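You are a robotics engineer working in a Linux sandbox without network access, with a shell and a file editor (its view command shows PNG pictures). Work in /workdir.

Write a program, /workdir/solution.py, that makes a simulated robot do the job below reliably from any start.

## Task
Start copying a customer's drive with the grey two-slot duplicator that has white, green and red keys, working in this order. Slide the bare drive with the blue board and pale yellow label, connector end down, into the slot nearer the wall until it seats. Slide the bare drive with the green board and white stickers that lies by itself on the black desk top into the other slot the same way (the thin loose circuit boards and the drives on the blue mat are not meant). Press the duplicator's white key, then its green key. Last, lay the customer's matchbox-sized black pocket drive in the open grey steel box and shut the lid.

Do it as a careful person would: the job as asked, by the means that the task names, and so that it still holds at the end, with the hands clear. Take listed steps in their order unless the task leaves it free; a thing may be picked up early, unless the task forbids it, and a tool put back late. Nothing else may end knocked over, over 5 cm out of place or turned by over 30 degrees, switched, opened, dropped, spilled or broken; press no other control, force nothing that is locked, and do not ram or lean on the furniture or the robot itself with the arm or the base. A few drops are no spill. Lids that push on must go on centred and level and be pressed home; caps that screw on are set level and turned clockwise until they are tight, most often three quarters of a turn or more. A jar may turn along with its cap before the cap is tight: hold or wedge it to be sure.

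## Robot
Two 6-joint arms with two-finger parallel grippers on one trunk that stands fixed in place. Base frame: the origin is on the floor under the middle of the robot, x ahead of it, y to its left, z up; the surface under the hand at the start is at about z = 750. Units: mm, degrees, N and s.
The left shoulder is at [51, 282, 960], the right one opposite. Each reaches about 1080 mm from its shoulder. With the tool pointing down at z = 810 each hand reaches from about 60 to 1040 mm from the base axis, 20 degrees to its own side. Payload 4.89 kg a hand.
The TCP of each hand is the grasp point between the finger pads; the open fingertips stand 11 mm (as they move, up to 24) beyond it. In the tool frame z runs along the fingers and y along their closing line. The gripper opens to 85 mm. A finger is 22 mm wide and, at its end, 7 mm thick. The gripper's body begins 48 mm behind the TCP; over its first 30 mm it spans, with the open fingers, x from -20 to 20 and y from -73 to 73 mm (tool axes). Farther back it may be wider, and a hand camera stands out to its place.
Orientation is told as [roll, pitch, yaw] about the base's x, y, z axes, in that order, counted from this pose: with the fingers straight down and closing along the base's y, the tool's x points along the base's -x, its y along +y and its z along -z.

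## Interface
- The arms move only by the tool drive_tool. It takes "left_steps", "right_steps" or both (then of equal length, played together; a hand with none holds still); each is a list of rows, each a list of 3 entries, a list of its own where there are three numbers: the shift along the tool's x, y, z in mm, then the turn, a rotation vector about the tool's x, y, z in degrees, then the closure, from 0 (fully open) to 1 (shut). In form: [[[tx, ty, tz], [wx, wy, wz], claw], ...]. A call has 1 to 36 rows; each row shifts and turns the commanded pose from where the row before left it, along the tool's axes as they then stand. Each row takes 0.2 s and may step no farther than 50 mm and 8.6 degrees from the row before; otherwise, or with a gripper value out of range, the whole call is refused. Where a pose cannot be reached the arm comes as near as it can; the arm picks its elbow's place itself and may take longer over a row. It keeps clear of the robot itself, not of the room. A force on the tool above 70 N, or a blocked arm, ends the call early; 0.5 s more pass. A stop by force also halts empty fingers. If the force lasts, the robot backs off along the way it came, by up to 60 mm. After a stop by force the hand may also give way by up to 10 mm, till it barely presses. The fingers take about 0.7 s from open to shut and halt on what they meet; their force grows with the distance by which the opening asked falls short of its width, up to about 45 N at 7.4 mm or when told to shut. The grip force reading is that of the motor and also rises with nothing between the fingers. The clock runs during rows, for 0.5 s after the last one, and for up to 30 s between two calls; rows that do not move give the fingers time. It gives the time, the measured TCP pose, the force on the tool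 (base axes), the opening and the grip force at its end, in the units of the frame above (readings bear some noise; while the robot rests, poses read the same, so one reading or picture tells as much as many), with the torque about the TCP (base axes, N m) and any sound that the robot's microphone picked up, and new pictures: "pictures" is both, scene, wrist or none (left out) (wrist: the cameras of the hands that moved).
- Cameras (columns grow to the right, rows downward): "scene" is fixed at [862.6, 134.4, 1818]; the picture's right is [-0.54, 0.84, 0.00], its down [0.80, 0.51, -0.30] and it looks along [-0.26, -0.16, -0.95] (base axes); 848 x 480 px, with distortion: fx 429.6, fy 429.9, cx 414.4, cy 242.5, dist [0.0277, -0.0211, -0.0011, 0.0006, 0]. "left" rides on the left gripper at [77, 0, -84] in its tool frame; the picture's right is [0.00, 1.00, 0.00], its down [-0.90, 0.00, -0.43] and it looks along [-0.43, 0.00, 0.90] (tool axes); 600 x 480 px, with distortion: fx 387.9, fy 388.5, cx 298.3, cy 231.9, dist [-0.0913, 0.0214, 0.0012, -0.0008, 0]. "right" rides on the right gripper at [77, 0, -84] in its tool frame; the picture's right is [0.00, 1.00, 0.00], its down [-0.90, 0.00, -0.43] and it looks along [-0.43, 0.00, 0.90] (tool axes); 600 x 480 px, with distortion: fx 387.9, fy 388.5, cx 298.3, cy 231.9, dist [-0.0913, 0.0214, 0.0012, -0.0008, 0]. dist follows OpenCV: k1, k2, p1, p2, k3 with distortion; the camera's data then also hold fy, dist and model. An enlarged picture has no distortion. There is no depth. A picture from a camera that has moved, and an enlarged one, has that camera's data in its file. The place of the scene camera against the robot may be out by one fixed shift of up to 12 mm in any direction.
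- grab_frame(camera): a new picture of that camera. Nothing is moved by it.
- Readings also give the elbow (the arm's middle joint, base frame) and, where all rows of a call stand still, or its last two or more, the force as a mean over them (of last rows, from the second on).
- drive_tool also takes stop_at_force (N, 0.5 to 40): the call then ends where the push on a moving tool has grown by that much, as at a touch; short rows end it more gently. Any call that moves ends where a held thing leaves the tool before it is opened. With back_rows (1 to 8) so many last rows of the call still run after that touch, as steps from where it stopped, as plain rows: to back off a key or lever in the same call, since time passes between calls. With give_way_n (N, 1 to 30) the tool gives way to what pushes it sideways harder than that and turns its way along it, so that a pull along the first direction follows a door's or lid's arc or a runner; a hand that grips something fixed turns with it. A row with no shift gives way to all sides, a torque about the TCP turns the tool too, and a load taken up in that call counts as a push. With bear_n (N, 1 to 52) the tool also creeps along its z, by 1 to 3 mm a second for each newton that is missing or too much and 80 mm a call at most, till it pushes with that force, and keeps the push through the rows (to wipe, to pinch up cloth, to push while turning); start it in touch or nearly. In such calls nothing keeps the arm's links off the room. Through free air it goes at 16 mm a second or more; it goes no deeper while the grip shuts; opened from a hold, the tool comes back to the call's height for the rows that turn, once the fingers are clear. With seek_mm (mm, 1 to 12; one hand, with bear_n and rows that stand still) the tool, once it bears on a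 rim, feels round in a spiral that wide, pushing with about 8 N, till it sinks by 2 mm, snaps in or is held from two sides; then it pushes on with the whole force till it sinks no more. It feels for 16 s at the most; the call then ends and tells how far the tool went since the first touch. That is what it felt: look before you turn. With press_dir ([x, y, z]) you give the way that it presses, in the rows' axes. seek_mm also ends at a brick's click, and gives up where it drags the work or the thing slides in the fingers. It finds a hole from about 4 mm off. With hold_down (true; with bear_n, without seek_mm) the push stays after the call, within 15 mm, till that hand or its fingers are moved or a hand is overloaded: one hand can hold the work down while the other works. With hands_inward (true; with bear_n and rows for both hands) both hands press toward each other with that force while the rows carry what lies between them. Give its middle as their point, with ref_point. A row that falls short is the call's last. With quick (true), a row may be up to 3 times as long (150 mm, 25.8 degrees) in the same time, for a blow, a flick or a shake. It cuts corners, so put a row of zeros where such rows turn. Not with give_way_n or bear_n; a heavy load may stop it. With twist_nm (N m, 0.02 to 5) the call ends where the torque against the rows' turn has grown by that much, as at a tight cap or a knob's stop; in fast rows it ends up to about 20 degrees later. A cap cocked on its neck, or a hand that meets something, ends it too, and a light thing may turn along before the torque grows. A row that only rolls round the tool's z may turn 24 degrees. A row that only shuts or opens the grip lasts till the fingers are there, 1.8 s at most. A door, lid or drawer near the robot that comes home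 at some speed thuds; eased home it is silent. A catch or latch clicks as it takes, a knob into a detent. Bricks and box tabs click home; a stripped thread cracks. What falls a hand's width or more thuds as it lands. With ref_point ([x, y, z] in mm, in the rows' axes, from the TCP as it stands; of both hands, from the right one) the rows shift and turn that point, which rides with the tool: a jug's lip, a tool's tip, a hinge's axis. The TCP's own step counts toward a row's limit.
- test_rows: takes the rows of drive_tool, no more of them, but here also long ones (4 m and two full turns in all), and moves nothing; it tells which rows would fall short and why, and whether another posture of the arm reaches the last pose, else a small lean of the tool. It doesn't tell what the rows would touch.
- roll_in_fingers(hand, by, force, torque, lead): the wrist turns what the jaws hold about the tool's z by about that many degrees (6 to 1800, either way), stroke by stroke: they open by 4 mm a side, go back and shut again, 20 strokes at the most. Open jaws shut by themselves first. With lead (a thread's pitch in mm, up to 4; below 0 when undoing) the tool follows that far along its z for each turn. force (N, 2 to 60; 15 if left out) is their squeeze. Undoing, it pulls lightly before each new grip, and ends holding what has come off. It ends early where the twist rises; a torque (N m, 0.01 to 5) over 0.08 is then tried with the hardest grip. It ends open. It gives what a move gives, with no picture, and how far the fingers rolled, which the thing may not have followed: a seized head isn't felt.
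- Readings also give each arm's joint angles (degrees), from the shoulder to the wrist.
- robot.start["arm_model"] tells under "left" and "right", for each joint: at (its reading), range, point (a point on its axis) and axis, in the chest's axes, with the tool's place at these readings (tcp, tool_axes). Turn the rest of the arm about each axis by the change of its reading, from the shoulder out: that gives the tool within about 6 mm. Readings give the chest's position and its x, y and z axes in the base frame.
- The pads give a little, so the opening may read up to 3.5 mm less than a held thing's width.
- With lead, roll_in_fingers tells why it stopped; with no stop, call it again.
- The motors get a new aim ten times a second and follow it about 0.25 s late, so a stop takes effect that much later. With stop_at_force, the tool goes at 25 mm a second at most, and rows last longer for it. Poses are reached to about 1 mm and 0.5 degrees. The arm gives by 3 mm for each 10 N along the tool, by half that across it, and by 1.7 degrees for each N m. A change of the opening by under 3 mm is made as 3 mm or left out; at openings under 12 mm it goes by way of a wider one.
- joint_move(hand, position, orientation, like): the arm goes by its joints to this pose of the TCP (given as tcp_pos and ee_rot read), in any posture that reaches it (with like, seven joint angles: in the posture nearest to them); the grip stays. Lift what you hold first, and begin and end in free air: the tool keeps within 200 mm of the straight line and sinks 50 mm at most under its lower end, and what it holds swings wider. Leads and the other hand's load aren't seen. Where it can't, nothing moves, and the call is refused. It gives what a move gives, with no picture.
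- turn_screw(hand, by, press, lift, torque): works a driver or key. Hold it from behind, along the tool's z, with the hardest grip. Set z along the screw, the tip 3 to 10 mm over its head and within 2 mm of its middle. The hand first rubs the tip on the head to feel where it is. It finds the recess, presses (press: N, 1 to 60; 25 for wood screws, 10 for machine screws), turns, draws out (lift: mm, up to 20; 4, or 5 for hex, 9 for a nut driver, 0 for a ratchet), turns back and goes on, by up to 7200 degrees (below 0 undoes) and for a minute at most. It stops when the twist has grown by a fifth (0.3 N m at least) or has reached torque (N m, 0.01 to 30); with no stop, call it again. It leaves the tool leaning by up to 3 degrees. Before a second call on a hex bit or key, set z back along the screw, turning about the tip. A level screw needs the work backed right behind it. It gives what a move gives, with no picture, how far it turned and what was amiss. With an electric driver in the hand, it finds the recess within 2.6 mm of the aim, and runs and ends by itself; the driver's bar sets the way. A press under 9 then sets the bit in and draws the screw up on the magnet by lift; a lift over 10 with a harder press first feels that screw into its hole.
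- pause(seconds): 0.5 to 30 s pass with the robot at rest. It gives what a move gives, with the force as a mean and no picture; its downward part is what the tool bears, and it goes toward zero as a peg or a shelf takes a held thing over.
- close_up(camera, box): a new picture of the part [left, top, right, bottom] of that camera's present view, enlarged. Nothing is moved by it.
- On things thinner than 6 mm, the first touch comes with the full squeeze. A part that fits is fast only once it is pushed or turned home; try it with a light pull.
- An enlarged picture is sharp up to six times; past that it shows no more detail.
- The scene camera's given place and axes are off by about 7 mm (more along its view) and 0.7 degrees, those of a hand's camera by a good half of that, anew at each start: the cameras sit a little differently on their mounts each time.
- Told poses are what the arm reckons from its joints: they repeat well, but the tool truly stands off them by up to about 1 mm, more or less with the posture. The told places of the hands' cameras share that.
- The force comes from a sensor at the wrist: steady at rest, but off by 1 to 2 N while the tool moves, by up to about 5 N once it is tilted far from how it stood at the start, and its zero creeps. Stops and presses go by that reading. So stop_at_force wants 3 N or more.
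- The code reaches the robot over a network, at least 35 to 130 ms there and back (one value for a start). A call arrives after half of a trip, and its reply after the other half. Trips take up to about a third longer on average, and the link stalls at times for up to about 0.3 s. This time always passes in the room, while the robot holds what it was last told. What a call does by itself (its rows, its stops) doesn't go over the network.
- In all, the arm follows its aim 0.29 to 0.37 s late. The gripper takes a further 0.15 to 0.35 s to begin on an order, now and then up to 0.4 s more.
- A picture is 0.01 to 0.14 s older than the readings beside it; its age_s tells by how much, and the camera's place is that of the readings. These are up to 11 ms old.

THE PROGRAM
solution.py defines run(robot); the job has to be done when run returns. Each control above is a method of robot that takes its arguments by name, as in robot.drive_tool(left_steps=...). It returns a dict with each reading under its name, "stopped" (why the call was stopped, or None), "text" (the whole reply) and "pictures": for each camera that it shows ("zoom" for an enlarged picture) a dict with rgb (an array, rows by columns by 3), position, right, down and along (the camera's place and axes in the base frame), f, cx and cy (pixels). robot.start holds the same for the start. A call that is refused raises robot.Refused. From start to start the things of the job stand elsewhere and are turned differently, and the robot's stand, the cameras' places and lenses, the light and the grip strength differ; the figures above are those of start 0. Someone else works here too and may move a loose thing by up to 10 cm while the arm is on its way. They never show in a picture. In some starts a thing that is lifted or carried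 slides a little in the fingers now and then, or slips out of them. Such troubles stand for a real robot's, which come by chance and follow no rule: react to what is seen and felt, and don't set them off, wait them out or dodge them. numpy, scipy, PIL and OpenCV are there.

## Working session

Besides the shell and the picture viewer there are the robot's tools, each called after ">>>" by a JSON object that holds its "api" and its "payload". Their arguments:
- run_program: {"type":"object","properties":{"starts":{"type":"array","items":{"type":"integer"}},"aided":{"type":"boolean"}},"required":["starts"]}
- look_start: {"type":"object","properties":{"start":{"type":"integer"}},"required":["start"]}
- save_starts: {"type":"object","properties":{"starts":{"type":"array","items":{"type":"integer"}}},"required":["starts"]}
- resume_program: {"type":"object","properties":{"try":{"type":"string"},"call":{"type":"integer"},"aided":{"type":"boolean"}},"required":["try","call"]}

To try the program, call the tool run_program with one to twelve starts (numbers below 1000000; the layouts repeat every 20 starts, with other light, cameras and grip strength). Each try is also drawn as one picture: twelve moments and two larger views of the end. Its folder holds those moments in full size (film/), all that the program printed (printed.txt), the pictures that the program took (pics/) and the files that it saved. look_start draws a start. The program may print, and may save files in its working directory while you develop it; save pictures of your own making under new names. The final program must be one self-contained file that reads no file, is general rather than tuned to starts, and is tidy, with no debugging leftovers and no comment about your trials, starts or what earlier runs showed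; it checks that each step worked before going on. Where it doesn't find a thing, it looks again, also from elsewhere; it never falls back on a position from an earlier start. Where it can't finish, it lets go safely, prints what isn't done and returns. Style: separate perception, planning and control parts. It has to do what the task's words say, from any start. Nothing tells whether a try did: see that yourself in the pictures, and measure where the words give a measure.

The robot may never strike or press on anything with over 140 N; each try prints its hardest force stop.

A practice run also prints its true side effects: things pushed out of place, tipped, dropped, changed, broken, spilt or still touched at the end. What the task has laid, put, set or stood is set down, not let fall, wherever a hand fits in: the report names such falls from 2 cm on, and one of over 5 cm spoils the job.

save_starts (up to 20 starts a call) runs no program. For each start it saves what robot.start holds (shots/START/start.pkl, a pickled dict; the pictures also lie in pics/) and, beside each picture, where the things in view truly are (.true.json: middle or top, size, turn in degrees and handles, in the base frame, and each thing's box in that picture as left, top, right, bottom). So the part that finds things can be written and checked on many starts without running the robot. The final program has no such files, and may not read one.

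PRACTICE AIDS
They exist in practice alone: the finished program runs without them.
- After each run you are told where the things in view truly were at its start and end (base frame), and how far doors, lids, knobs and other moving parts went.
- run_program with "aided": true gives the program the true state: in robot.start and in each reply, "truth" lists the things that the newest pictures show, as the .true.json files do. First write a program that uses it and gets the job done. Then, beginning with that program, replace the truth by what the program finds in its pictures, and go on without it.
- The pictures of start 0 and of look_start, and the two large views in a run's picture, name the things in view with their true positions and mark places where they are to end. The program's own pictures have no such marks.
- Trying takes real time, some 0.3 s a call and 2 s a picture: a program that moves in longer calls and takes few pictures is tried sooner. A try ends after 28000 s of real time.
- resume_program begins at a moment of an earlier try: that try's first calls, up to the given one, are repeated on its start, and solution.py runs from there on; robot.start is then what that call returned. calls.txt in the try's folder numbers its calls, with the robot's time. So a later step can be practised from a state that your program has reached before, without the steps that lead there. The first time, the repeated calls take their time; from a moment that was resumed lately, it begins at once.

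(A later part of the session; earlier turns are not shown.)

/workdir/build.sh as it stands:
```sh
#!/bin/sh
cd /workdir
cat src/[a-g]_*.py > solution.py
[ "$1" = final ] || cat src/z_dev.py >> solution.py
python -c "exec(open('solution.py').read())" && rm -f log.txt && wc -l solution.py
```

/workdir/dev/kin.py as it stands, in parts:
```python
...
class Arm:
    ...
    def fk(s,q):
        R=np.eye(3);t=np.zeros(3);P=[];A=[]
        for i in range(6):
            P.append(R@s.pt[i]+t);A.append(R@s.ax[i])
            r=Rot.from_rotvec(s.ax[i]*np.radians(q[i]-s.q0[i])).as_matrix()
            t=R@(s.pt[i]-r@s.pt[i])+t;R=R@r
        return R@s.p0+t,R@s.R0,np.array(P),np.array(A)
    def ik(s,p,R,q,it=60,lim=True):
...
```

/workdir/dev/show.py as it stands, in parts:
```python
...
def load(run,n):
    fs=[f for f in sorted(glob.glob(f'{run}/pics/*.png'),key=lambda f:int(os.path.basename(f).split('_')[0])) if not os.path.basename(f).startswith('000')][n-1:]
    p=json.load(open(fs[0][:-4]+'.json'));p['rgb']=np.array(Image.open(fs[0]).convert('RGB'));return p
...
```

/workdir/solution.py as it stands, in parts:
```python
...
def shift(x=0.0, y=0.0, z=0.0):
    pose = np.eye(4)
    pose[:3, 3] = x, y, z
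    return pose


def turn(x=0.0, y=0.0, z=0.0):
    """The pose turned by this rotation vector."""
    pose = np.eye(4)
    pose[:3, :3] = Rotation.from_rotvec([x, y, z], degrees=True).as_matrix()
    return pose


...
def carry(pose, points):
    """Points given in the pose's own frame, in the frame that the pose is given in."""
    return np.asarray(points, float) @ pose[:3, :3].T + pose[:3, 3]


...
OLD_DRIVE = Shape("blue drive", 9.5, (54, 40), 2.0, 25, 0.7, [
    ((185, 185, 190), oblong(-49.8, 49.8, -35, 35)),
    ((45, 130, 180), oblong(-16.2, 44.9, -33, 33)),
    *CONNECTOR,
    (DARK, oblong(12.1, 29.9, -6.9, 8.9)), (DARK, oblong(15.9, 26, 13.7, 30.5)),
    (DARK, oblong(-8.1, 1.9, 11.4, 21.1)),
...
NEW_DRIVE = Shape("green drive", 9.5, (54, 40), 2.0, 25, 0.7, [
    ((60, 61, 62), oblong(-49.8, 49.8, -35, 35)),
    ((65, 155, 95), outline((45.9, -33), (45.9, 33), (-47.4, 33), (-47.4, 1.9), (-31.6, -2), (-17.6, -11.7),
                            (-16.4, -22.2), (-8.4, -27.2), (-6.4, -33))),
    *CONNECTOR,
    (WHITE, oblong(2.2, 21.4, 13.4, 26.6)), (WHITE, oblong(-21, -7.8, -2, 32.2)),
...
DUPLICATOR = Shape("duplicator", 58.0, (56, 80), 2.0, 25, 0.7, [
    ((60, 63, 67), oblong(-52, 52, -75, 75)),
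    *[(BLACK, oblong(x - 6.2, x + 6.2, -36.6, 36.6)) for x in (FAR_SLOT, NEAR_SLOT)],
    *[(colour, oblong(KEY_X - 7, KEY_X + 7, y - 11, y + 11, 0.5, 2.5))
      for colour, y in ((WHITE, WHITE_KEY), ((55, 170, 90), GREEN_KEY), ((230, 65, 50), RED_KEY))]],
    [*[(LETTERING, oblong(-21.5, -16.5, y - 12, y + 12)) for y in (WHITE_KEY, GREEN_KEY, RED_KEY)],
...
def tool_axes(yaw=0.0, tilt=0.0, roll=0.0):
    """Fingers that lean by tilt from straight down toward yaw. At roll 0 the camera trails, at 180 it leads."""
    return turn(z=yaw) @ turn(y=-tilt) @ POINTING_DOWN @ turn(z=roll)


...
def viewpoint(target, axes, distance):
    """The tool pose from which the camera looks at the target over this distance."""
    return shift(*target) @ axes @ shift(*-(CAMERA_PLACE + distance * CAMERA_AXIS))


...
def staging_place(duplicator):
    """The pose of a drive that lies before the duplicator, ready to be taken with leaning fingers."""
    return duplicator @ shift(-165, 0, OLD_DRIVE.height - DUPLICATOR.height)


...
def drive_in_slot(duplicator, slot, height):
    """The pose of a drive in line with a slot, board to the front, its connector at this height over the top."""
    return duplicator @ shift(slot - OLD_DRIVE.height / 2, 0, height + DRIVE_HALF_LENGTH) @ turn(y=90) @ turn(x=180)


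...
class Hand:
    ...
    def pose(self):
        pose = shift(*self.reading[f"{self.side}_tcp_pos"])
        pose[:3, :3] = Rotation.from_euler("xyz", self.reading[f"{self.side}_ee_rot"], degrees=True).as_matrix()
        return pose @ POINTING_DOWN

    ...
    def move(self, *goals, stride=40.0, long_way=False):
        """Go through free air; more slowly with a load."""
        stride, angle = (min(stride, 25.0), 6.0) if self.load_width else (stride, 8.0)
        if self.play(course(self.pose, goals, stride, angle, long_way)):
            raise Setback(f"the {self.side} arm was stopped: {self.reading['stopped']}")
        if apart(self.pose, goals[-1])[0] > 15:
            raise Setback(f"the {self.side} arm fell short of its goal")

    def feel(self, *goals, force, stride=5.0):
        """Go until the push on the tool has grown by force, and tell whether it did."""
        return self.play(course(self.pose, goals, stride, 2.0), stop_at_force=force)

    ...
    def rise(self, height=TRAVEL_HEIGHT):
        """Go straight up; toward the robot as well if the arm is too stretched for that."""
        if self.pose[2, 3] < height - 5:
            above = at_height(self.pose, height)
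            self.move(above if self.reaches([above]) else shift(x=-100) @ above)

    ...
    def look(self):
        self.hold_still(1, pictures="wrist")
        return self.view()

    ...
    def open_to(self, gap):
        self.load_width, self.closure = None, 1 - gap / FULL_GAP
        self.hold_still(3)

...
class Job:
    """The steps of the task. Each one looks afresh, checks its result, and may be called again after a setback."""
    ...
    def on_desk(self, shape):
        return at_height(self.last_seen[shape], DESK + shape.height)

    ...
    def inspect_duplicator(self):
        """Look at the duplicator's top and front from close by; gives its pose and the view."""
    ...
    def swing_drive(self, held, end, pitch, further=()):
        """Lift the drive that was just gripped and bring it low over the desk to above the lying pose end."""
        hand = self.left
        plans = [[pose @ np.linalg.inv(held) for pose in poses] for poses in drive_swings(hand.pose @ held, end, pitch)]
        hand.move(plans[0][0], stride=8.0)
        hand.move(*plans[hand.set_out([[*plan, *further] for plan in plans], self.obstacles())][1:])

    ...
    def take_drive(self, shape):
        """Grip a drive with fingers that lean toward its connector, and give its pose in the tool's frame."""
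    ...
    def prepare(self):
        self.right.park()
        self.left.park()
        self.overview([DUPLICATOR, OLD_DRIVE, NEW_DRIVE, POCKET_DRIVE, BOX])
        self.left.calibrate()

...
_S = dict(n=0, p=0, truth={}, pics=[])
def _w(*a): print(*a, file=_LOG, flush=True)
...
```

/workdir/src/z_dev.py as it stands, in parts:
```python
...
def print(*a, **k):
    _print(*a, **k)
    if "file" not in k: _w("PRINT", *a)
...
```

```bash
cd /workdir; sed -n '/^#120 /,/^#140 /p' runs/018_start124/log.txt | cut -c1-220; ls runs/018_start124/pics | grep png | tr '\n' ' '
```

```text
#120 t206 l pick<take<take_drive n5 [679.   90.3 770.6] [  0.3  35.  179.9] F [-0.5 -1.   1.8] gap 69.4 j6 -162.7 
#121 t208 l move<swing_drive<slide_in n4 [679.2  90.2 796.8] [  0.3  34.9 179.9] F [-0.5 -0.9  0.1] gap 69.4 j6 -162.7 
#122 test row 2, 3, 4, 5, 6, 7, 8, 9, 10 (row 2: joint 6 at its end (1 is at the shoulder); 
#123 test row 6, 7 (row 6: joint 6 at its end (1 is at the shoulder); short by 1.0 mm and 22
#125 t209 l move<set_out<swing_drive n1 [679.1  90.2 797.9] [  0.3  35.4 179.8] F [-0.5 -0.6  0.2] gap 69.4 j6 -162.7 
#126 t217 l move<swing_drive<slide_in n36 [843.1  48.9 828.1] [0.4 0.  0.3] F [-0.4  0.1 -0.5] gap 69.4 j6 16.9 
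#127 t220 l move<slide_in<load_drive n13 [915.1  48.1 938.6] [  0.5 -54.9  -0.2] F [-0.7 -1.7  1.5] gap 69.4 j6 11.3 
    p28 green drive OK like 0.78 sup 0.91 shown 0.94 moved [-1.4  0.7  2.9  0.3 -6.1  0.2] mid [932.8  48.1 928.2] down [ -0.2  -0.  -57.3] true ([931.0, 48.0, 927.0], -90.0, 90)
    p28 duplicator OK like 0.76 sup 0.67 shown 0.76 moved [-0.1  0.4  0.7 -0.   0.   0.1] err [ 0.5 -0.3  0.2 -0.   0.   0.1]
#129 t223 l move<slide_in<load_drive n4 [978.5  49.4 902.5] [  1.  -55.1  -0.4] F [-1.2 -1.7  2.7] gap 51.9 j6 10.3 STOP stopped in row 4 (left hand): the held thing left the tool; the comman heard: thud
#130 t224 l move<slide_in<load_drive n4 [978.6  49.3 902.4] [  1.  -55.1  -0.4] F [-0.8 -1.9  2.8] gap 0.0 j6 10.3 
PRINT Setback while trying to seat the green drive in the near slot: the load slipped in the fingers
#132 t226 l move<rise<recover n3 [979.1  49.3 998.8] [  1.  -55.   -0.4] F [-0.8 -1.9  2.5] gap 0.0 j6 10.3 
#134 t227 l move<set_out<inspect_duplicator n4 [935.7  49.5 999.9] [  0.1 -28.2  -0.1] F [-0.4 -0.4  1. ] gap 0.0 j6 14.9 
#135 t228 l move<inspect_duplicator<load_drive n3 [935.6  49.4 906. ] [  0.1 -28.1   0.4] F [-0.4 -0.7  1.4] gap 0.0 j6 15.4 
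    p29 duplicator OK like 0.80 sup 0.71 shown 0.75 moved [-0.  -0.5 -0.3 -0.   0.1 -0. ] err [ 0.5 -0.8 -0.1 -0.   0.1  0.1]
#138 t231 l move<rise<survey n3 [935.8  49.3 999.5] [  0.1 -28.    0.4] F [-0.2 -0.9  1.2] gap 0.0 j6 15.4 
#140 t232 l move<set_out<survey n3 [823.7  49.7 999.9] [ -0.3 -13.1   0. ] F [ 0.1 -0.5  0.2] gap 0.0 j6 17.4 
000_left.png 000_right.png 000_scene.png 005_zoom.png 006_zoom.png 008_zoom.png 013_left.png 017_left.png 020_left.png 024_left.png 027_left.png 031_left.png 036_left.png 042_left.png 047_left.png 052_left.png 059_left.png 061_left.png 069_left.png 074_left.png 082_left.png 084_left.png 099_left.png 101_left.png 104_left.png 119_left.png 123_left.png 128_left.png 134_left.png 137_left.png 152_left.png 160_left.png 166_left.png 169_left.png 172_zoom.png 173_zoom.png 175_zoom.png 178_left.png 182_left.png 185_left.png 188_left.png 191_left.png 195_left.png 198_left.png 203_left.png 208_zoom.png 209_zoom.png 210_zoom.png 214_left.png 217_left.png 220_left.png 223_left.png 227_left.png 230_left.png 233_left.png 238_left.png 243_zoom.png 244_zoom.png 245_zoom.png 249_left.png 252_left.png 255_left.png 258_left.png 261_left.png 265_left.png 268_left.png 
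```

View /workdir/runs/018_start124/film.png

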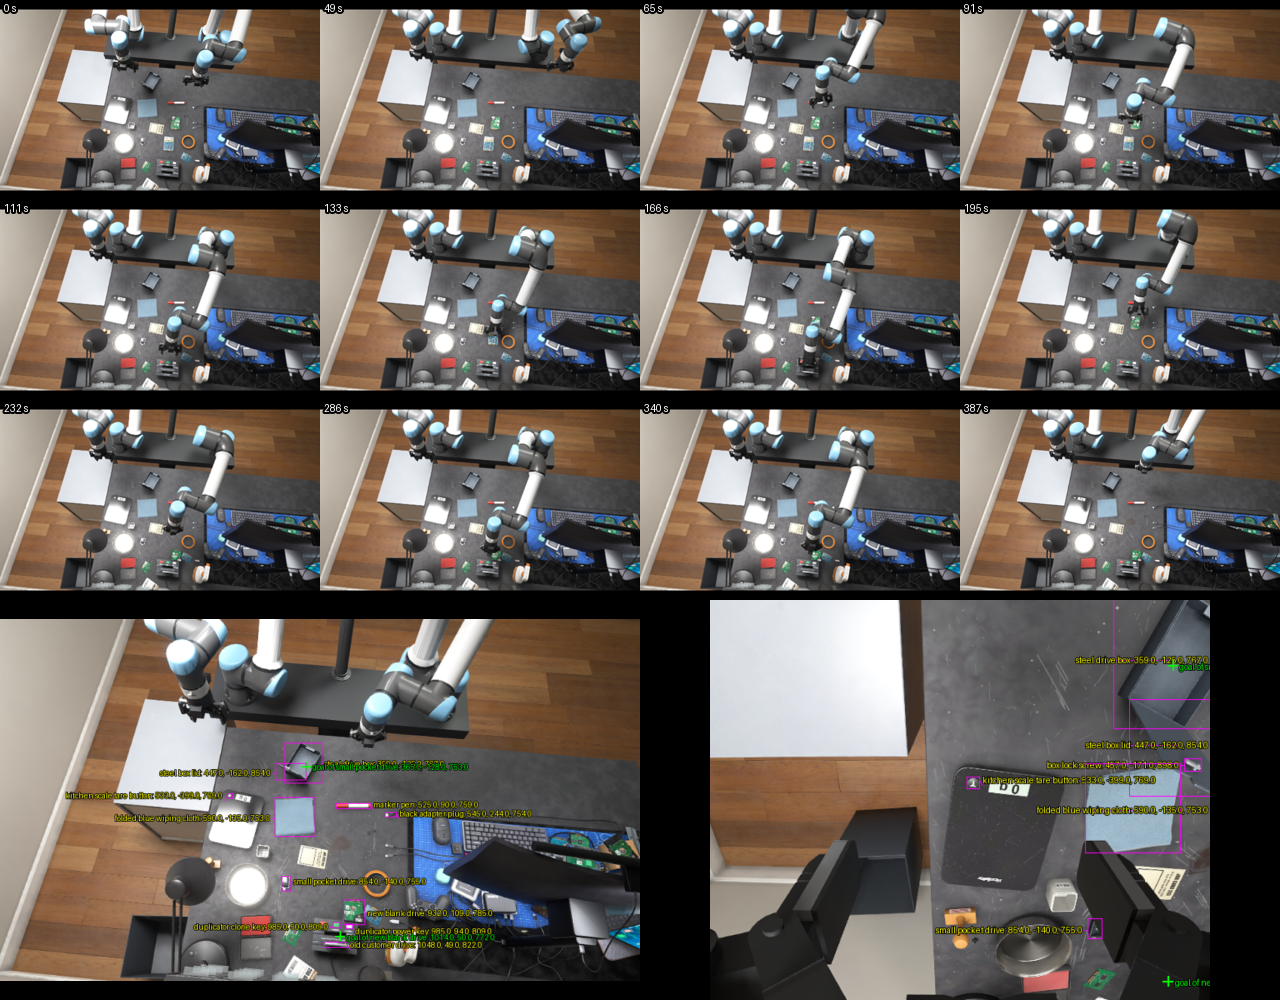

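```bash
cd /workdir; cat dev/mont.py; python - <<'E'
import cv2,numpy as np
R='runs/018_start124/pics/'
ims=[cv2.imread(R+f) for f in ['128_left.png','134_left.png','137_left.png','152_left.png','160_left.png','166_left.png']]
cv2.imwrite('pics/a.png',np.vstack([np.hstack(ims[:3]),np.hstack(ims[3:])]))
E
cat runs/018_start124/printed.txt | head; sed -n 125,145p runs/018_start124/calls.txt
```

```text
import sys
from PIL import Image
out=sys.argv[1];cols=int(sys.argv[2]);sc=float(sys.argv[3]);fs=sys.argv[4:]
ims=[Image.open(f).convert('RGB') for f in fs]
ims=[i.resize((int(i.width*sc),int(i.height*sc)),Image.LANCZOS) for i in ims]
w=max(i.width for i in ims);h=max(i.height for i in ims)
M=Image.new('RGB',(w*cols,h*((len(ims)+cols-1)//cols)))
for k,i in enumerate(ims):M.paste(i,((k%cols)*w,(k//cols)*h))
M.save(out)
Setback while trying to seat the blue drive in the far slot: the blue drive is no longer where it was
Setback while trying to seat the green drive in the near slot: the load slipped in the fingers
Setback while trying to seat the green drive in the near slot: the green drive was not found
Setback while trying to seat the green drive in the near slot: the green drive was not found
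Setback while trying to seat the green drive in the near slot: the green drive was not found
not done seat the green drive in the near slot
125 208.9 s drive_tool
126 216.8 s drive_tool
127 220.1 s drive_tool
128 221.0 s drive_tool
129 222.7 s drive_tool
130 224.2 s drive_tool
131 224.3 s test_rows
132 225.5 s drive_tool
133 225.6 s test_rows
134 227.1 s drive_tool
135 228.4 s drive_tool
136 229.3 s drive_tool
137 229.5 s test_rows
138 230.8 s drive_tool
139 230.8 s test_rows
140 232.1 s drive_tool
141 233.0 s drive_tool
142 234.2 s test_rows
143 236.1 s drive_tool
144 237.0 s drive_tool
145 238.4 s test_rows
```

View /workdir/pics/a.png

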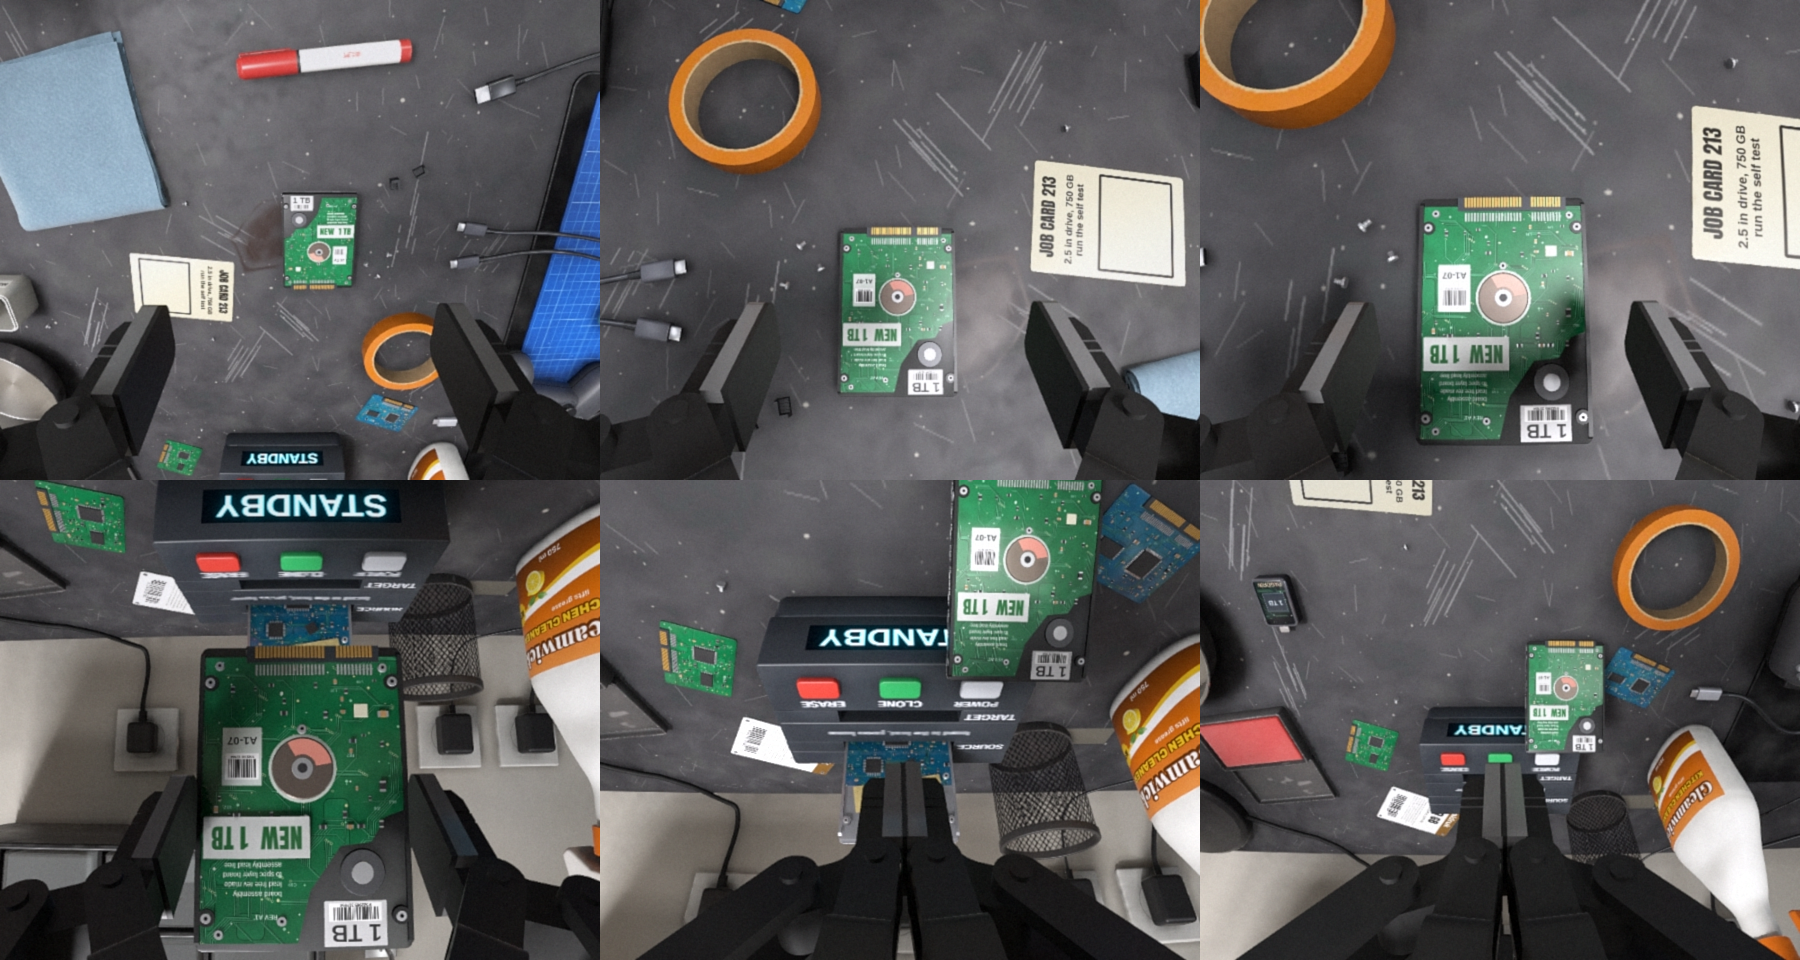

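```bash
cd /workdir; cat > dev/flip.py <<'E'

def _run(robot):
    job=Job(robot);job.prepare();hand=job.left
    for shape,x in((OLD_DRIVE,-130),(NEW_DRIVE,-260)):
        job.inspect_duplicator()
        held=job.take_drive(shape)
        D=job.on_desk(DUPLICATOR)
        before = staging_place(D) @ shift(x+115) @ turn(z=180)
        job.swing_drive(held,before,35)
        up=lambda h,a: D@shift(x,0,-58+h)@turn(y=-a)@np.linalg.inv(D)@drive_in_slot(D,0,0)@np.linalg.inv(held)
        hand.move(up(25,0),up(12,10))
        hand.feel(up(-5,10),force=4,stride=2)
        hand.open_to(85)
        hand.move(hand.pose@shift(z=-70)); hand.rise()
        p=carry(D,(x-50,0,-58))
        for ax,d in((tool_axes(),300),(tool_axes(0,25),170),(tool_axes(0,25),130)):
            hand.move(viewpoint(p,ax,d)); hand.look()
        _w(_S["truth"]["old customer drive"],_S["truth"]["new blank drive"])
        hand.rise()
E
./build.sh; cat dev/flip.py >> solution.py
```

```text
1313 solution.py
```

>>> {"api": "run_program", "payload": {"starts": [108], "aided": true}}

```text
start 108: the program ran to its end; ended at 196 s after 108 calls; force stops 0; side effects: none; picture: runs/019_start108/film.png
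truly, at the start (base frame, mm): old customer drive middle [850.0, 100.0, 755.0], turned 90.0 degrees; duplicator's source bay top [1048.0, 100.0, 772.0], turned -90.0 degrees; new blank drive middle [690.0, 140.0, 755.0], turned 90.0 degrees; duplicator's target bay top [1014.0, 100.0, 772.0], turned -90.0 degrees; duplicator power key middle [985.0, 144.0, 809.0], slid to -0.0 (shut 0.0, open 2.0); duplicator clone key middle [985.0, 100.0, 809.0], slid to -0.0 (shut 0.0, open 2.0); small pocket drive middle [854.0, -90.0, 755.0], turned -90.0 degrees; steel drive box top [365.0, -55.0, 753.0], turned -73.0 degrees; steel box lid middle [449.0, -30.0, 854.0], turned to 110.0 degrees (shut 0.0, open 110.0); marker pen middle [525.0, 140.0, 759.0], turned -84.0 degrees; black adapter plug middle [545.0, 294.0, 754.0], turned -160.0 degrees; black rubber bumper middle [620.0, 230.0, 753.0], turned -60.0 degrees; black rubber bumper middle [632.0, 208.0, 753.0], turned 10.0 degrees; free grey cable end middle [677.0, 295.0, 753.0], turned 172.0 degrees; kitchen scale middle [625.0, -305.0, 759.0], turned -97.0 degrees; kitchen scale tare button middle [533.0, -349.0, 769.0], slid to -0.0 (shut 0.0, open 2.0)
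truly, at the end (base frame, mm): old customer drive middle [854.0, 99.0, 755.0], turned -91.0 degrees; duplicator's source bay top [1048.0, 100.0, 772.0], turned -90.0 degrees; new blank drive middle [721.0, 108.0, 755.0], turned -94.0 degrees; duplicator's target bay top [1014.0, 100.0, 772.0], turned -90.0 degrees; duplicator power key middle [985.0, 144.0, 809.0], slid to -0.0 (shut 0.0, open 2.0); duplicator clone key middle [985.0, 100.0, 809.0], slid to -0.0 (shut 0.0, open 2.0); small pocket drive middle [854.0, -90.0, 755.0], turned -90.0 degrees; steel drive box top [365.0, -55.0, 753.0], turned -73.0 degrees; steel box lid middle [449.0, -30.0, 854.0], turned to 110.0 degrees (shut 0.0, open 110.0); stray screw middle [716.0, 188.0, 752.0], turned 25.0 degrees; stray screw middle [730.0, 200.0, 752.0], turned -50.0 degrees; job card middle [745.0, 0.0, 750.0], turned -6.0 degrees; black rubber bumper middle [632.0, 207.0, 753.0], turned 10.0 degrees; black rubber bumper middle [620.0, 230.0, 753.0], turned -61.0 degrees; amber tape roll middle [825.0, 240.0, 759.0], turned -90.0 degrees; box lock screw middle [463.0, -31.0, 898.0], turned to -0.0 degrees (shut 0.0, open 90.0)
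truly, parts that move: duplicator power key slides from 0 (shut) to 2 (open) mm: -0 at the start, -0 to -0 on the way, -0 at the end; duplicator clone key slides from 0 (shut) to 2 (open) mm: -0 at the start, -0 to -0 on the way, -0 at the end; steel box lid turns from 0 (shut) to 110 (open) degrees: 110 at the start, 110 to 110 on the way, 110 at the end; kitchen scale tare button slides from 0 (shut) to 2 (open) mm: -0 at the start, -0 to -0 on the way, -0 at the end; mouse menu button slides from 0 (shut) to 1 (open) mm: -0 at the start, -0 to -0 on the way, -0 at the end; mouse main button slides from 0 (shut) to 1 (open) mm: -0 at the start, -0 to -0 on the way, -0 at the end; mouse wheel turns from 0 (shut) to 360 (open) degrees: 0 at the start, 0 to 0 on the way, 0 at the end; keyboard right arrow key slides from 0 (shut) to 3 (open) mm: -0 at the start, -0 to -0 on the way, -0 at the end
```

```bash
cd /workdir; tail -3 runs/019_start108/log.txt | cut -c1-700; python dev/mont.py pics/a.png 3 1 $(ls runs/019_start108/pics/*_left.png | awk '{a[NR]=$0} END{print a[NR-9],a[NR-8],a[NR-7],a[NR-2],a[NR-1],a[NR]}'); ls runs/019_start108/pics | grep png | tr '\n' ' '
```

```text
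#105 t193 l move<_run_module_as_main n1 [714.6  99.4 789.1] [ -0.3 -24.9   0.1] F [ 1.1 -0.8 -0.8] gap 84.8 j6 16.5  hardest press of base, trunk or arm so far: 79 N stops so far: 1
{'name': 'old customer drive', 'centre': [854.0, 99.0, 755.0], 'size': [70.0, 100.0, 10.0], 'yaw': -91.0, 'tilt': 180, 'foot_top_z': [750.0, 759.0]} {'name': 'new blank drive', 'centre': [721.0, 108.0, 755.0], 'size': [70.0, 100.0, 10.0], 'yaw': -94.0, 'tilt': 180, 'foot_top_z': [750.0, 759.0]}
#108 t196 l move<rise<_run_module_as_main n6 [ 715.1  100.  1000.1] [ -0.3 -25.    0.1] F [ 1.4 -0.7 -1.1] gap 84.8 j6 16.4  hardest press of base, trunk or arm so far: 79 N stops so far: 1
000_left.png 000_right.png 000_scene.png 005_zoom.png 006_zoom.png 008_zoom.png 013_left.png 017_left.png 020_left.png 024_left.png 027_left.png 031_left.png 036_left.png 042_left.png 048_left.png 050_left.png 073_left.png 076_left.png 078_left.png 085_left.png 090_left.png 097_left.png 100_left.png 122_left.png 124_left.png 126_left.png 
```

View /workdir/pics/a.png

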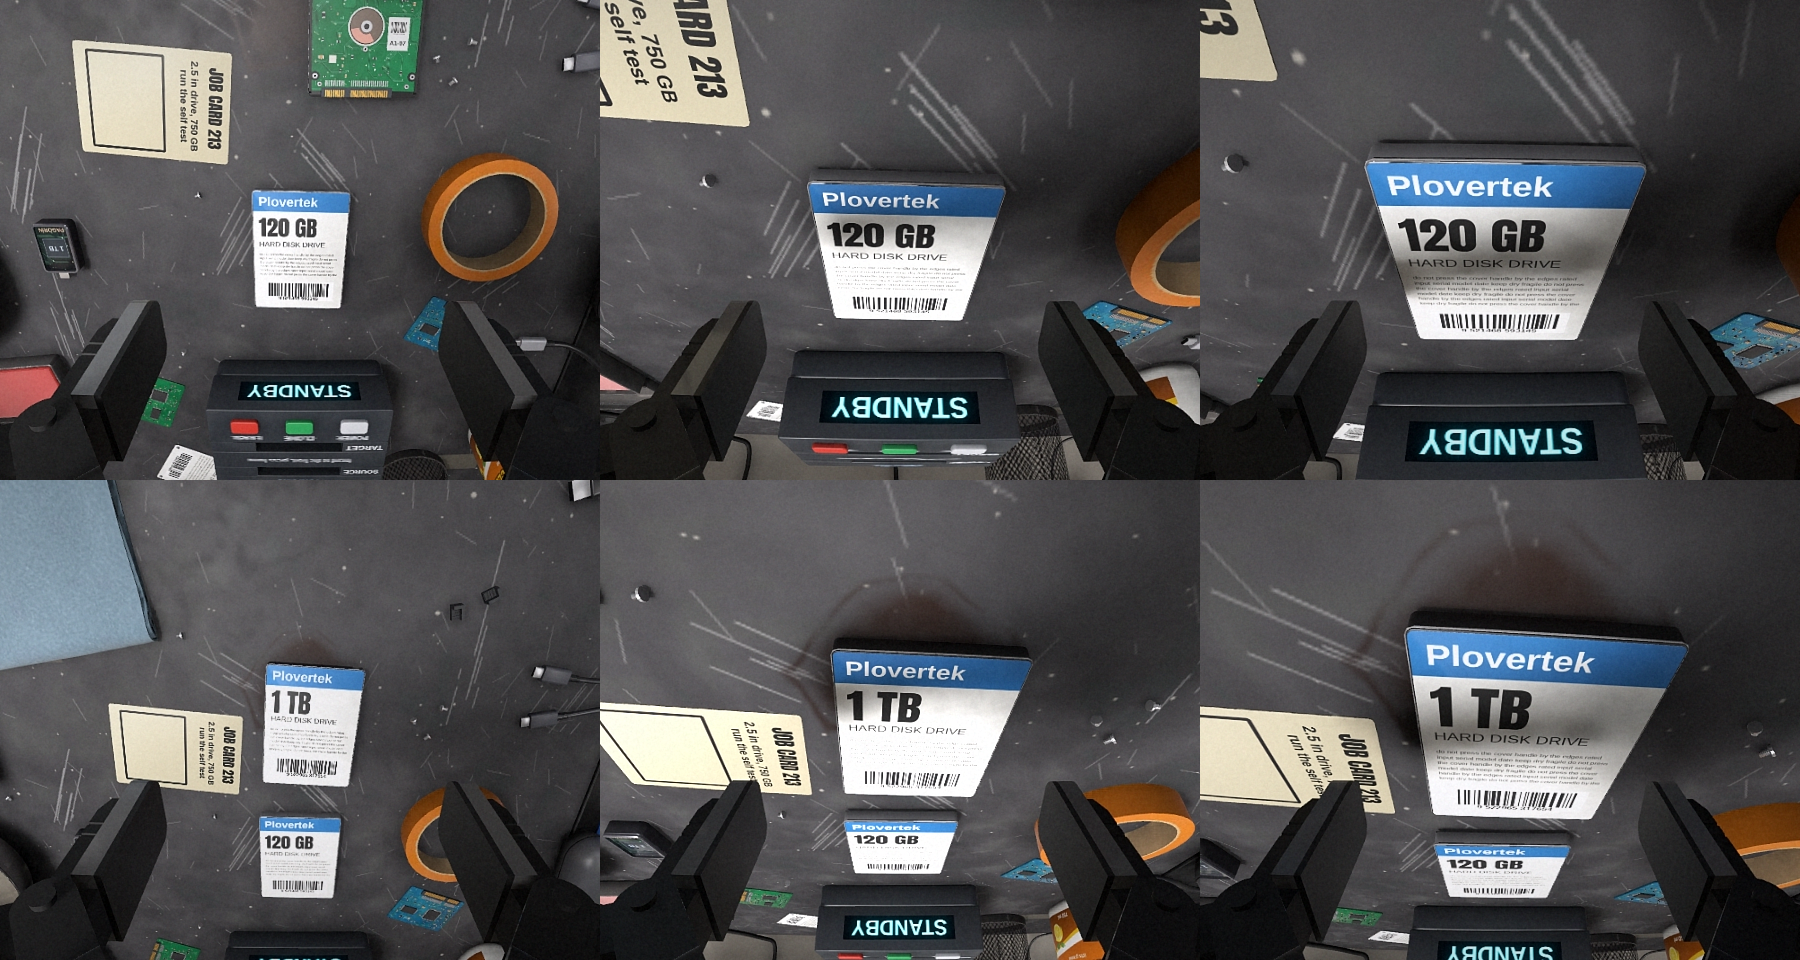

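```bash
cd /workdir; grep -n -B3 -m1 "hardest" runs/019_start108/log.txt | cut -c1-330;  grep -l "hardest press" runs/*/log.txt; grep -m1 -B2 "hardest" runs/018_start110/log.txt | cut -c1-330
```

```text
68-#93 t168 l move<set_out<swing_drive n1 [679.3 140.7 797.1] [   0.    35.3 -179.9] F [ 1.6 -1.4 -1.5] gap 69.7 j6 -166.5 
69-#94 t176 l move<swing_drive<_run_module_as_main n36 [713.7  99.5 829.4] [-0.2  0.3  0.1] F [ 0.2  0.3 -1.7] gap 69.7 j6 15.5 
70-#95 t179 l move<_run_module_as_main n12 [734.   99.4 818.5] [ -0.6 -64.7   0.8] F [ 2.9 -1.7 -1.8] gap 69.7 j6 9.8 
71:#96 t182 l feel<_run_module_as_main n9 [738.  104.9 825.2] [ -1.4 -65.4   1. ] F [ 2.9 -1.5 -2.3] gap 69.7 j6 9.2 STOP stopped in row 9 (left hand): the arm was blocked (forearm on somethin the left forearm leant on something, up to 80 N hardest press of base, trunk or arm so far: 79 N stops so far: 1
runs/018_start110/log.txt
runs/019_start108/log.txt
#210 t332 r open_to<take<stow_pocket_drive n3 [749.1 -92.  999.1] [ 0.  -3.5  0.2] F [-0.2  0.2  0.2] gap 46.4 j6 15.4 
#212 t334 r move<set_out<take n5 [ 911.1 -122.7  920.7] [ 0.3 -0.2 -3.4] F [-0.6  0.  -0.1] gap 46.0 j6 14.1 
#213 t336 r move<close_in<take n1 [ 912.6 -117.8  895.6] [ 0.2 -0.6 -3.3] F [-0.1  0.4  0. ] gap 46.4 j6 14.2  the right forearm leant on something, up to 41 N hardest press of base, trunk or arm so far: 41 N
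```

View /workdir/runs/019_start108/film.png

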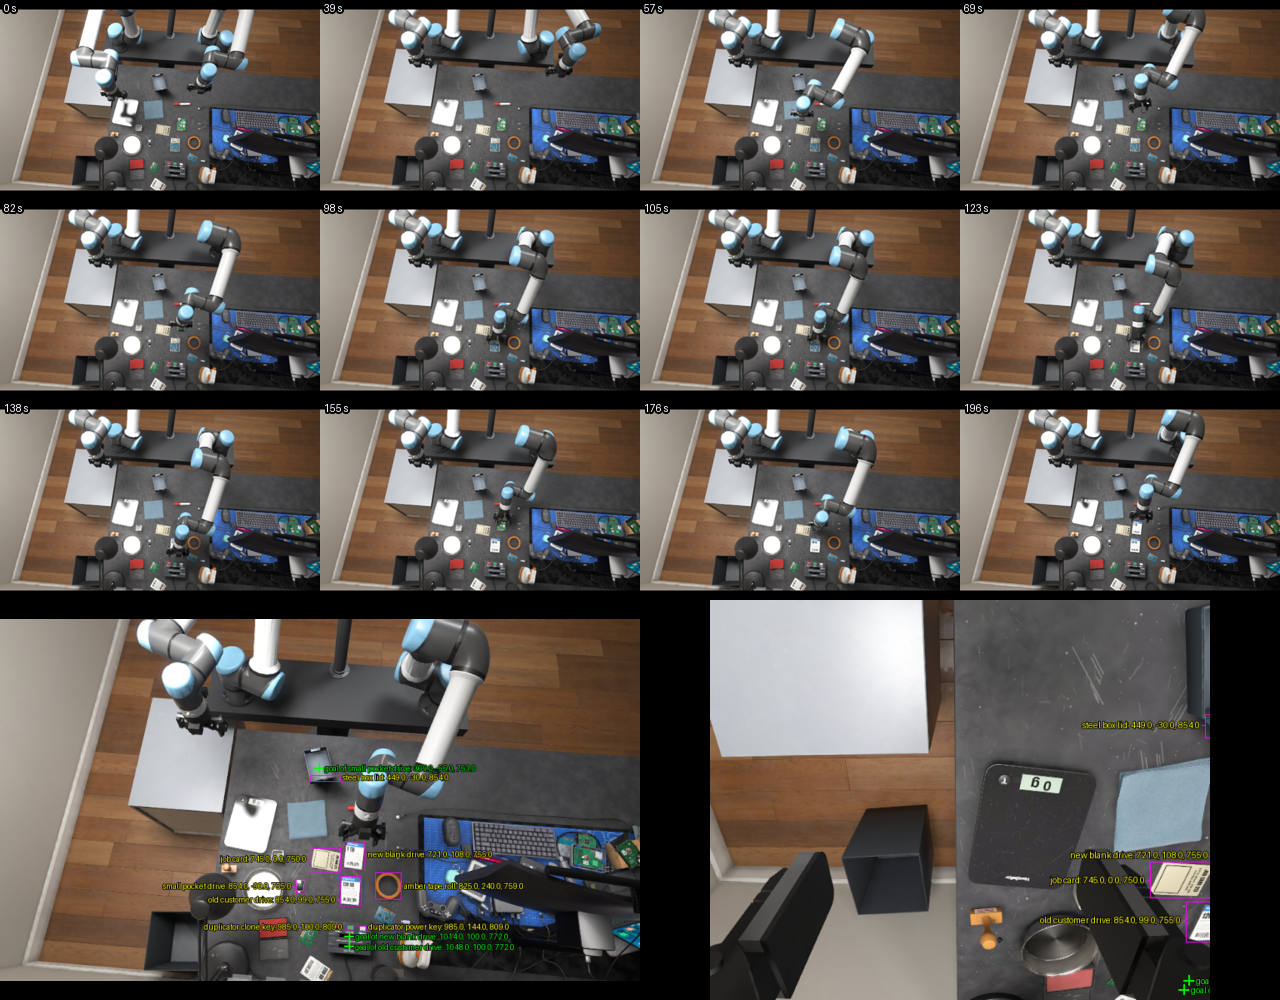

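```bash
cd /workdir; cat > dev/t15.py <<'E'
exec(open('dev/kin.py').read())
np.set_printoptions(precision=1,suppress=True,linewidth=200)
S=pickle.load(open('shots/8/start.pkl','rb'))
for k in('left','right'):
    m=S['arm_model'][k]
    for a,b in m.items(): print(k,a,np.array(b).round(2).tolist())
def show(side,p,e):
    A=Arm(S,side);R=Rot.from_euler('xyz',e,degrees=True).as_matrix()@np.diag([-1,1,-1])
    q,err=A.ik(np.array(p),R,A.q0);print(side,q,err);print(A.fk(q)[2])
show('left',[738,104.9,820],[-1,-65.4,1]);show('right',[912.6,-117.8,895.6],[0,0,-3])
show('left',[1030,100,850],[0,-55,0])
E
python dev/t15.py; python - <<'E'
import json,glob
T=json.load(open(glob.glob('/workdir/shots/10/pics/*scene*.true.json')[0]))
T = T if isinstance(T,list) else T.get('things',T)
for t in T: print({k:v for k,v in t.items() if k!='box'})
E
```

```text
left at [2.07, 2.79, 0.0, 87.57, 90.27, 89.97, 2.01]
left range [[-170.0, 170.0], [-95.0, 112.0], [0.0, 0.0], [2.0, 164.0], [-66.0, 273.0], [-170.0, 170.0], [-175.0, 175.0]]
left point [[60.0, 420.0, 0.0], [55.0, 282.1, 0.0], [55.0, 282.1, 0.0], [80.5, 412.3, 424.5], [472.2, 398.1, 422.0], [467.6, 271.2, 422.0], [567.4, 267.6, 321.9]]
left axis [[0.0, 0.0, -1.0], [0.04, 1.0, 0.0], [0.0, 0.0, 0.0], [0.04, 1.0, 0.0], [-0.04, -1.0, 0.0], [1.0, -0.04, -0.0], [0.0, 0.0, 1.0]]
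{'name': 'old customer drive', 'centre': [850.0, 100.0, 755.0], 'size': [70.0, 100.0, 10.0], 'yaw': 90.0, 'tilt': 0, 'foot_top_z': [750.0, 759.0]}
{'name': "duplicator's source bay", 'top': [1048.0, 100.0, 772.0], 'size': [73.0, 12.0], 'yaw': -90.0}
{'name': 'new blank drive', 'centre': [690.0, 140.0, 755.0], 'size': [70.0, 100.0, 10.0], 'yaw': 90.0, 'tilt': 0, 'foot_top_z': [750.0, 759.0]}
{'name': "duplicator's target bay", 'top': [1014.0, 100.0, 772.0], 'size': [73.0, 12.0], 'yaw': -90.0}
{'name': 'duplicator power key', 'centre': [985.0, 144.0, 809.0], 'handles': [[985.0, 144.0, 811.0]], 'moves': 'slides', 'axis': [0.0, 0.0, -1.0], 'now': -0.0, 'shut_open': [0.0, 2.0]}
{'name': 'duplicator clone key', 'centre': [985.0, 100.0, 809.0], 'handles': [[985.0, 100.0, 811.0]], 'moves': 'slides', 'axis': [0.0, 0.0, -1.0], 'now': -0.0, 'shut_open': [0.0, 2.0]}
{'name': 'small pocket drive', 'centre': [854.0, -90.0, 755.0], 'size': [30.0, 50.0, 10.0], 'yaw': -90.0, 'tilt': 0, 'foot_top_z': [750.0, 760.0]}
{'name': 'steel drive box', 'top': [379.0, -79.0, 753.0], 'size': [92.0, 118.0], 'yaw': -129.0}
{'name': 'steel box lid', 'centre': [448.0, -135.0, 854.0], 'handles': [[468.0, -151.0, 924.0]], 'moves': 'turns', 'axis': [0.63, 0.78, 0.0], 'pivot': [429.0, -119.0, 785.0], 'now': 110.0, 'shut_open': [0.0, 110.0]}
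{'name': 'box lock screw', 'centre': [455.0, -146.0, 898.0], 'moves': 'turns', 'axis': [-0.73, 0.59, 0.34], 'pivot': [462.0, -146.0, 896.0], 'now': -0.0, 'shut_open': [0.0, 90.0]}
{'name': 'monitor power button', 'centre': [807.0, 461.0, 971.0], 'handles': [[805.0, 461.0, 971.0]], 'moves': 'slides', 'axis': [0.95, -0.33, 0.0], 'now': -0.0, 'shut_open': [0.0, 1.0]}
{'name': 'folded blue wiping cloth', 'centre': [590.0, -85.0, 753.0], 'corners': [[677.0, -148.0, 751.0], [652.0, -1.0, 751.0], [503.0, -21.0, 751.0], [529.0, -170.0, 751.0]], 'top_z': 765.0, 'own_corners': [[503.0, -21.0, 751.0], [503.0, -28.0, 753.0], [507.0, -26.0, 754.0], [511.0, -23.0, 756.0]], 'lies_open': 0.27}
{'name': 'black adapter plug', 'centre': [545.0, 294.0, 754.0], 'size': [16.0, 8.0, 30.0], 'yaw': -160.0, 'tilt': 90, 'foot_top_z': [750.0, 758.0]}
{'name': 'kitchen scale', 'centre': [625.0, -305.0, 759.0], 'size': [170.0, 220.0, 18.0], 'yaw': -97.0, 'tilt': 0, 'foot_top_z': [750.0, 768.0]}
{'name': 'kitchen scale tare button', 'centre': [533.0, -349.0, 769.0], 'handles': [[533.0, -349.0, 771.0]], 'moves': 'slides', 'axis': [0.0, 0.0, -1.0], 'now': -0.0, 'shut_open': [0.0, 2.0]}
{'name': 'mouse menu button', 'centre': [625.0, 472.0, 787.0], 'handles': [[629.0, 472.0, 789.0]], 'moves': 'slides', 'axis': [0.0, 0.0, -1.0], 'now': -0.0, 'shut_open': [0.0, 1.0]}Traceback (most recent call last):
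  File "/workdir/dev/t15.py", line 6, in <module>
    for a,b in m.items(): print(k,a,np.array(b).round(2).tolist())
                                    ~~~~~~~~~~~~~~~~~^^^
numpy._core._exceptions._UFuncOutputCastingError: Cannot cast ufunc 'multiply' output from dtype('float64') to dtype('bool') with casting rule 'same_kind'
```

```bash
cd /workdir; sed -i 's/np.array(b).round(2).tolist())/b) if a not in("point","axis","range","at") else 0/' dev/t15.py; python dev/t15.py; python - <<'E'
import pickle
S=pickle.load(open('/workdir/shots/8/start.pkl','rb'));print(S['text'][:1500])
E
```

```text
left slides [False, False, False, False, False, False, False]
left tcp [567.2, 267.5, 179.8]
left tool_axes [[-1.0, 0.001, 0.0016], [0.001, 1.0, -0.0005], [-0.0016, -0.0005, -1.0]]
right slides [False, False, False, False, False, False, False]
right tcp [575.1, -252.4, 126.7]
right tool_axes [[-1.0, 0.0001, 0.0004], [0.0001, 1.0, 0.0], [-0.0004, 0.0, -1.0]]
left [ 20.6  56.2 102.5 222.7 108.5   9.3] 0.00036603040809540924
[[  60.1  420.1  960. ]
 [  11.6  290.9  960. ]
 [ 388.4  289.5 1196.2]
 [ 521.4  239.6  830.9]
 [ 476.8  120.7  830.8]
 [ 608.8  105.2  879.1]]
right [11.  72.8  9.5 82.4 90.  14. ] 0.02563652279906462
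[[  59.9 -419.9  960. ]
 [  33.6 -284.5  960. ]
 [ 457.2 -335.6 1085.5]
 [ 838.6 -261.6 1137.5]
 [ 814.4 -136.9 1137.5]
 [ 912.6 -117.8 1037.6]]
left [ 13.3  74.8  39.9 169.  100.9   7.7] 0.0002612052173389134
[[  60.1  420.1  960. ]
 [  28.3  285.8  960. ]
 [ 457.6  319.  1071.5]
 [ 804.1  237.   907.6]
 [ 774.9  113.4  907.6]
 [ 913.6  100.   931.5]]
t: 0.0
left_tcp_pos: [567.1, 267.3, 1139.7]
left_ee_rot: [0.0, 0.1, -0.1]
left_ft_force: [0.0, 0.0, 0.0]
left_moment: [0.0, 0.0, 0.0]
left_finger_gap: 85.3
left_grip_force: 0.0
left_joint angles: [2.1, 2.8, 0.0, 87.6, 90.3, 90.0, 2.0]
left_elbow: [81.0, 412.0, 1384.0]
right_tcp_pos: [574.7, -252.4, 1086.8]
right_ee_rot: [0.0, 0.0, 0.0]
right_ft_force: [0.0, 0.0, 0.0]
right_moment: [0.0, 0.0, 0.0]
right_finger_gap: 85.3
right_grip_force: 0.0
right_joint angles: [3.7, 5.0, 0.0, 93.1, 98.0, 90.0, 3.7]
right_elbow: [95.9, -411.1, 1382.9]
chest position: [0.0, 0.1, 960.0]
chest axes: [[1.0, -0.0002, 0.0], [0.0002, 1.0, 0.0], [0.0, 0.0, 1.0]]
```

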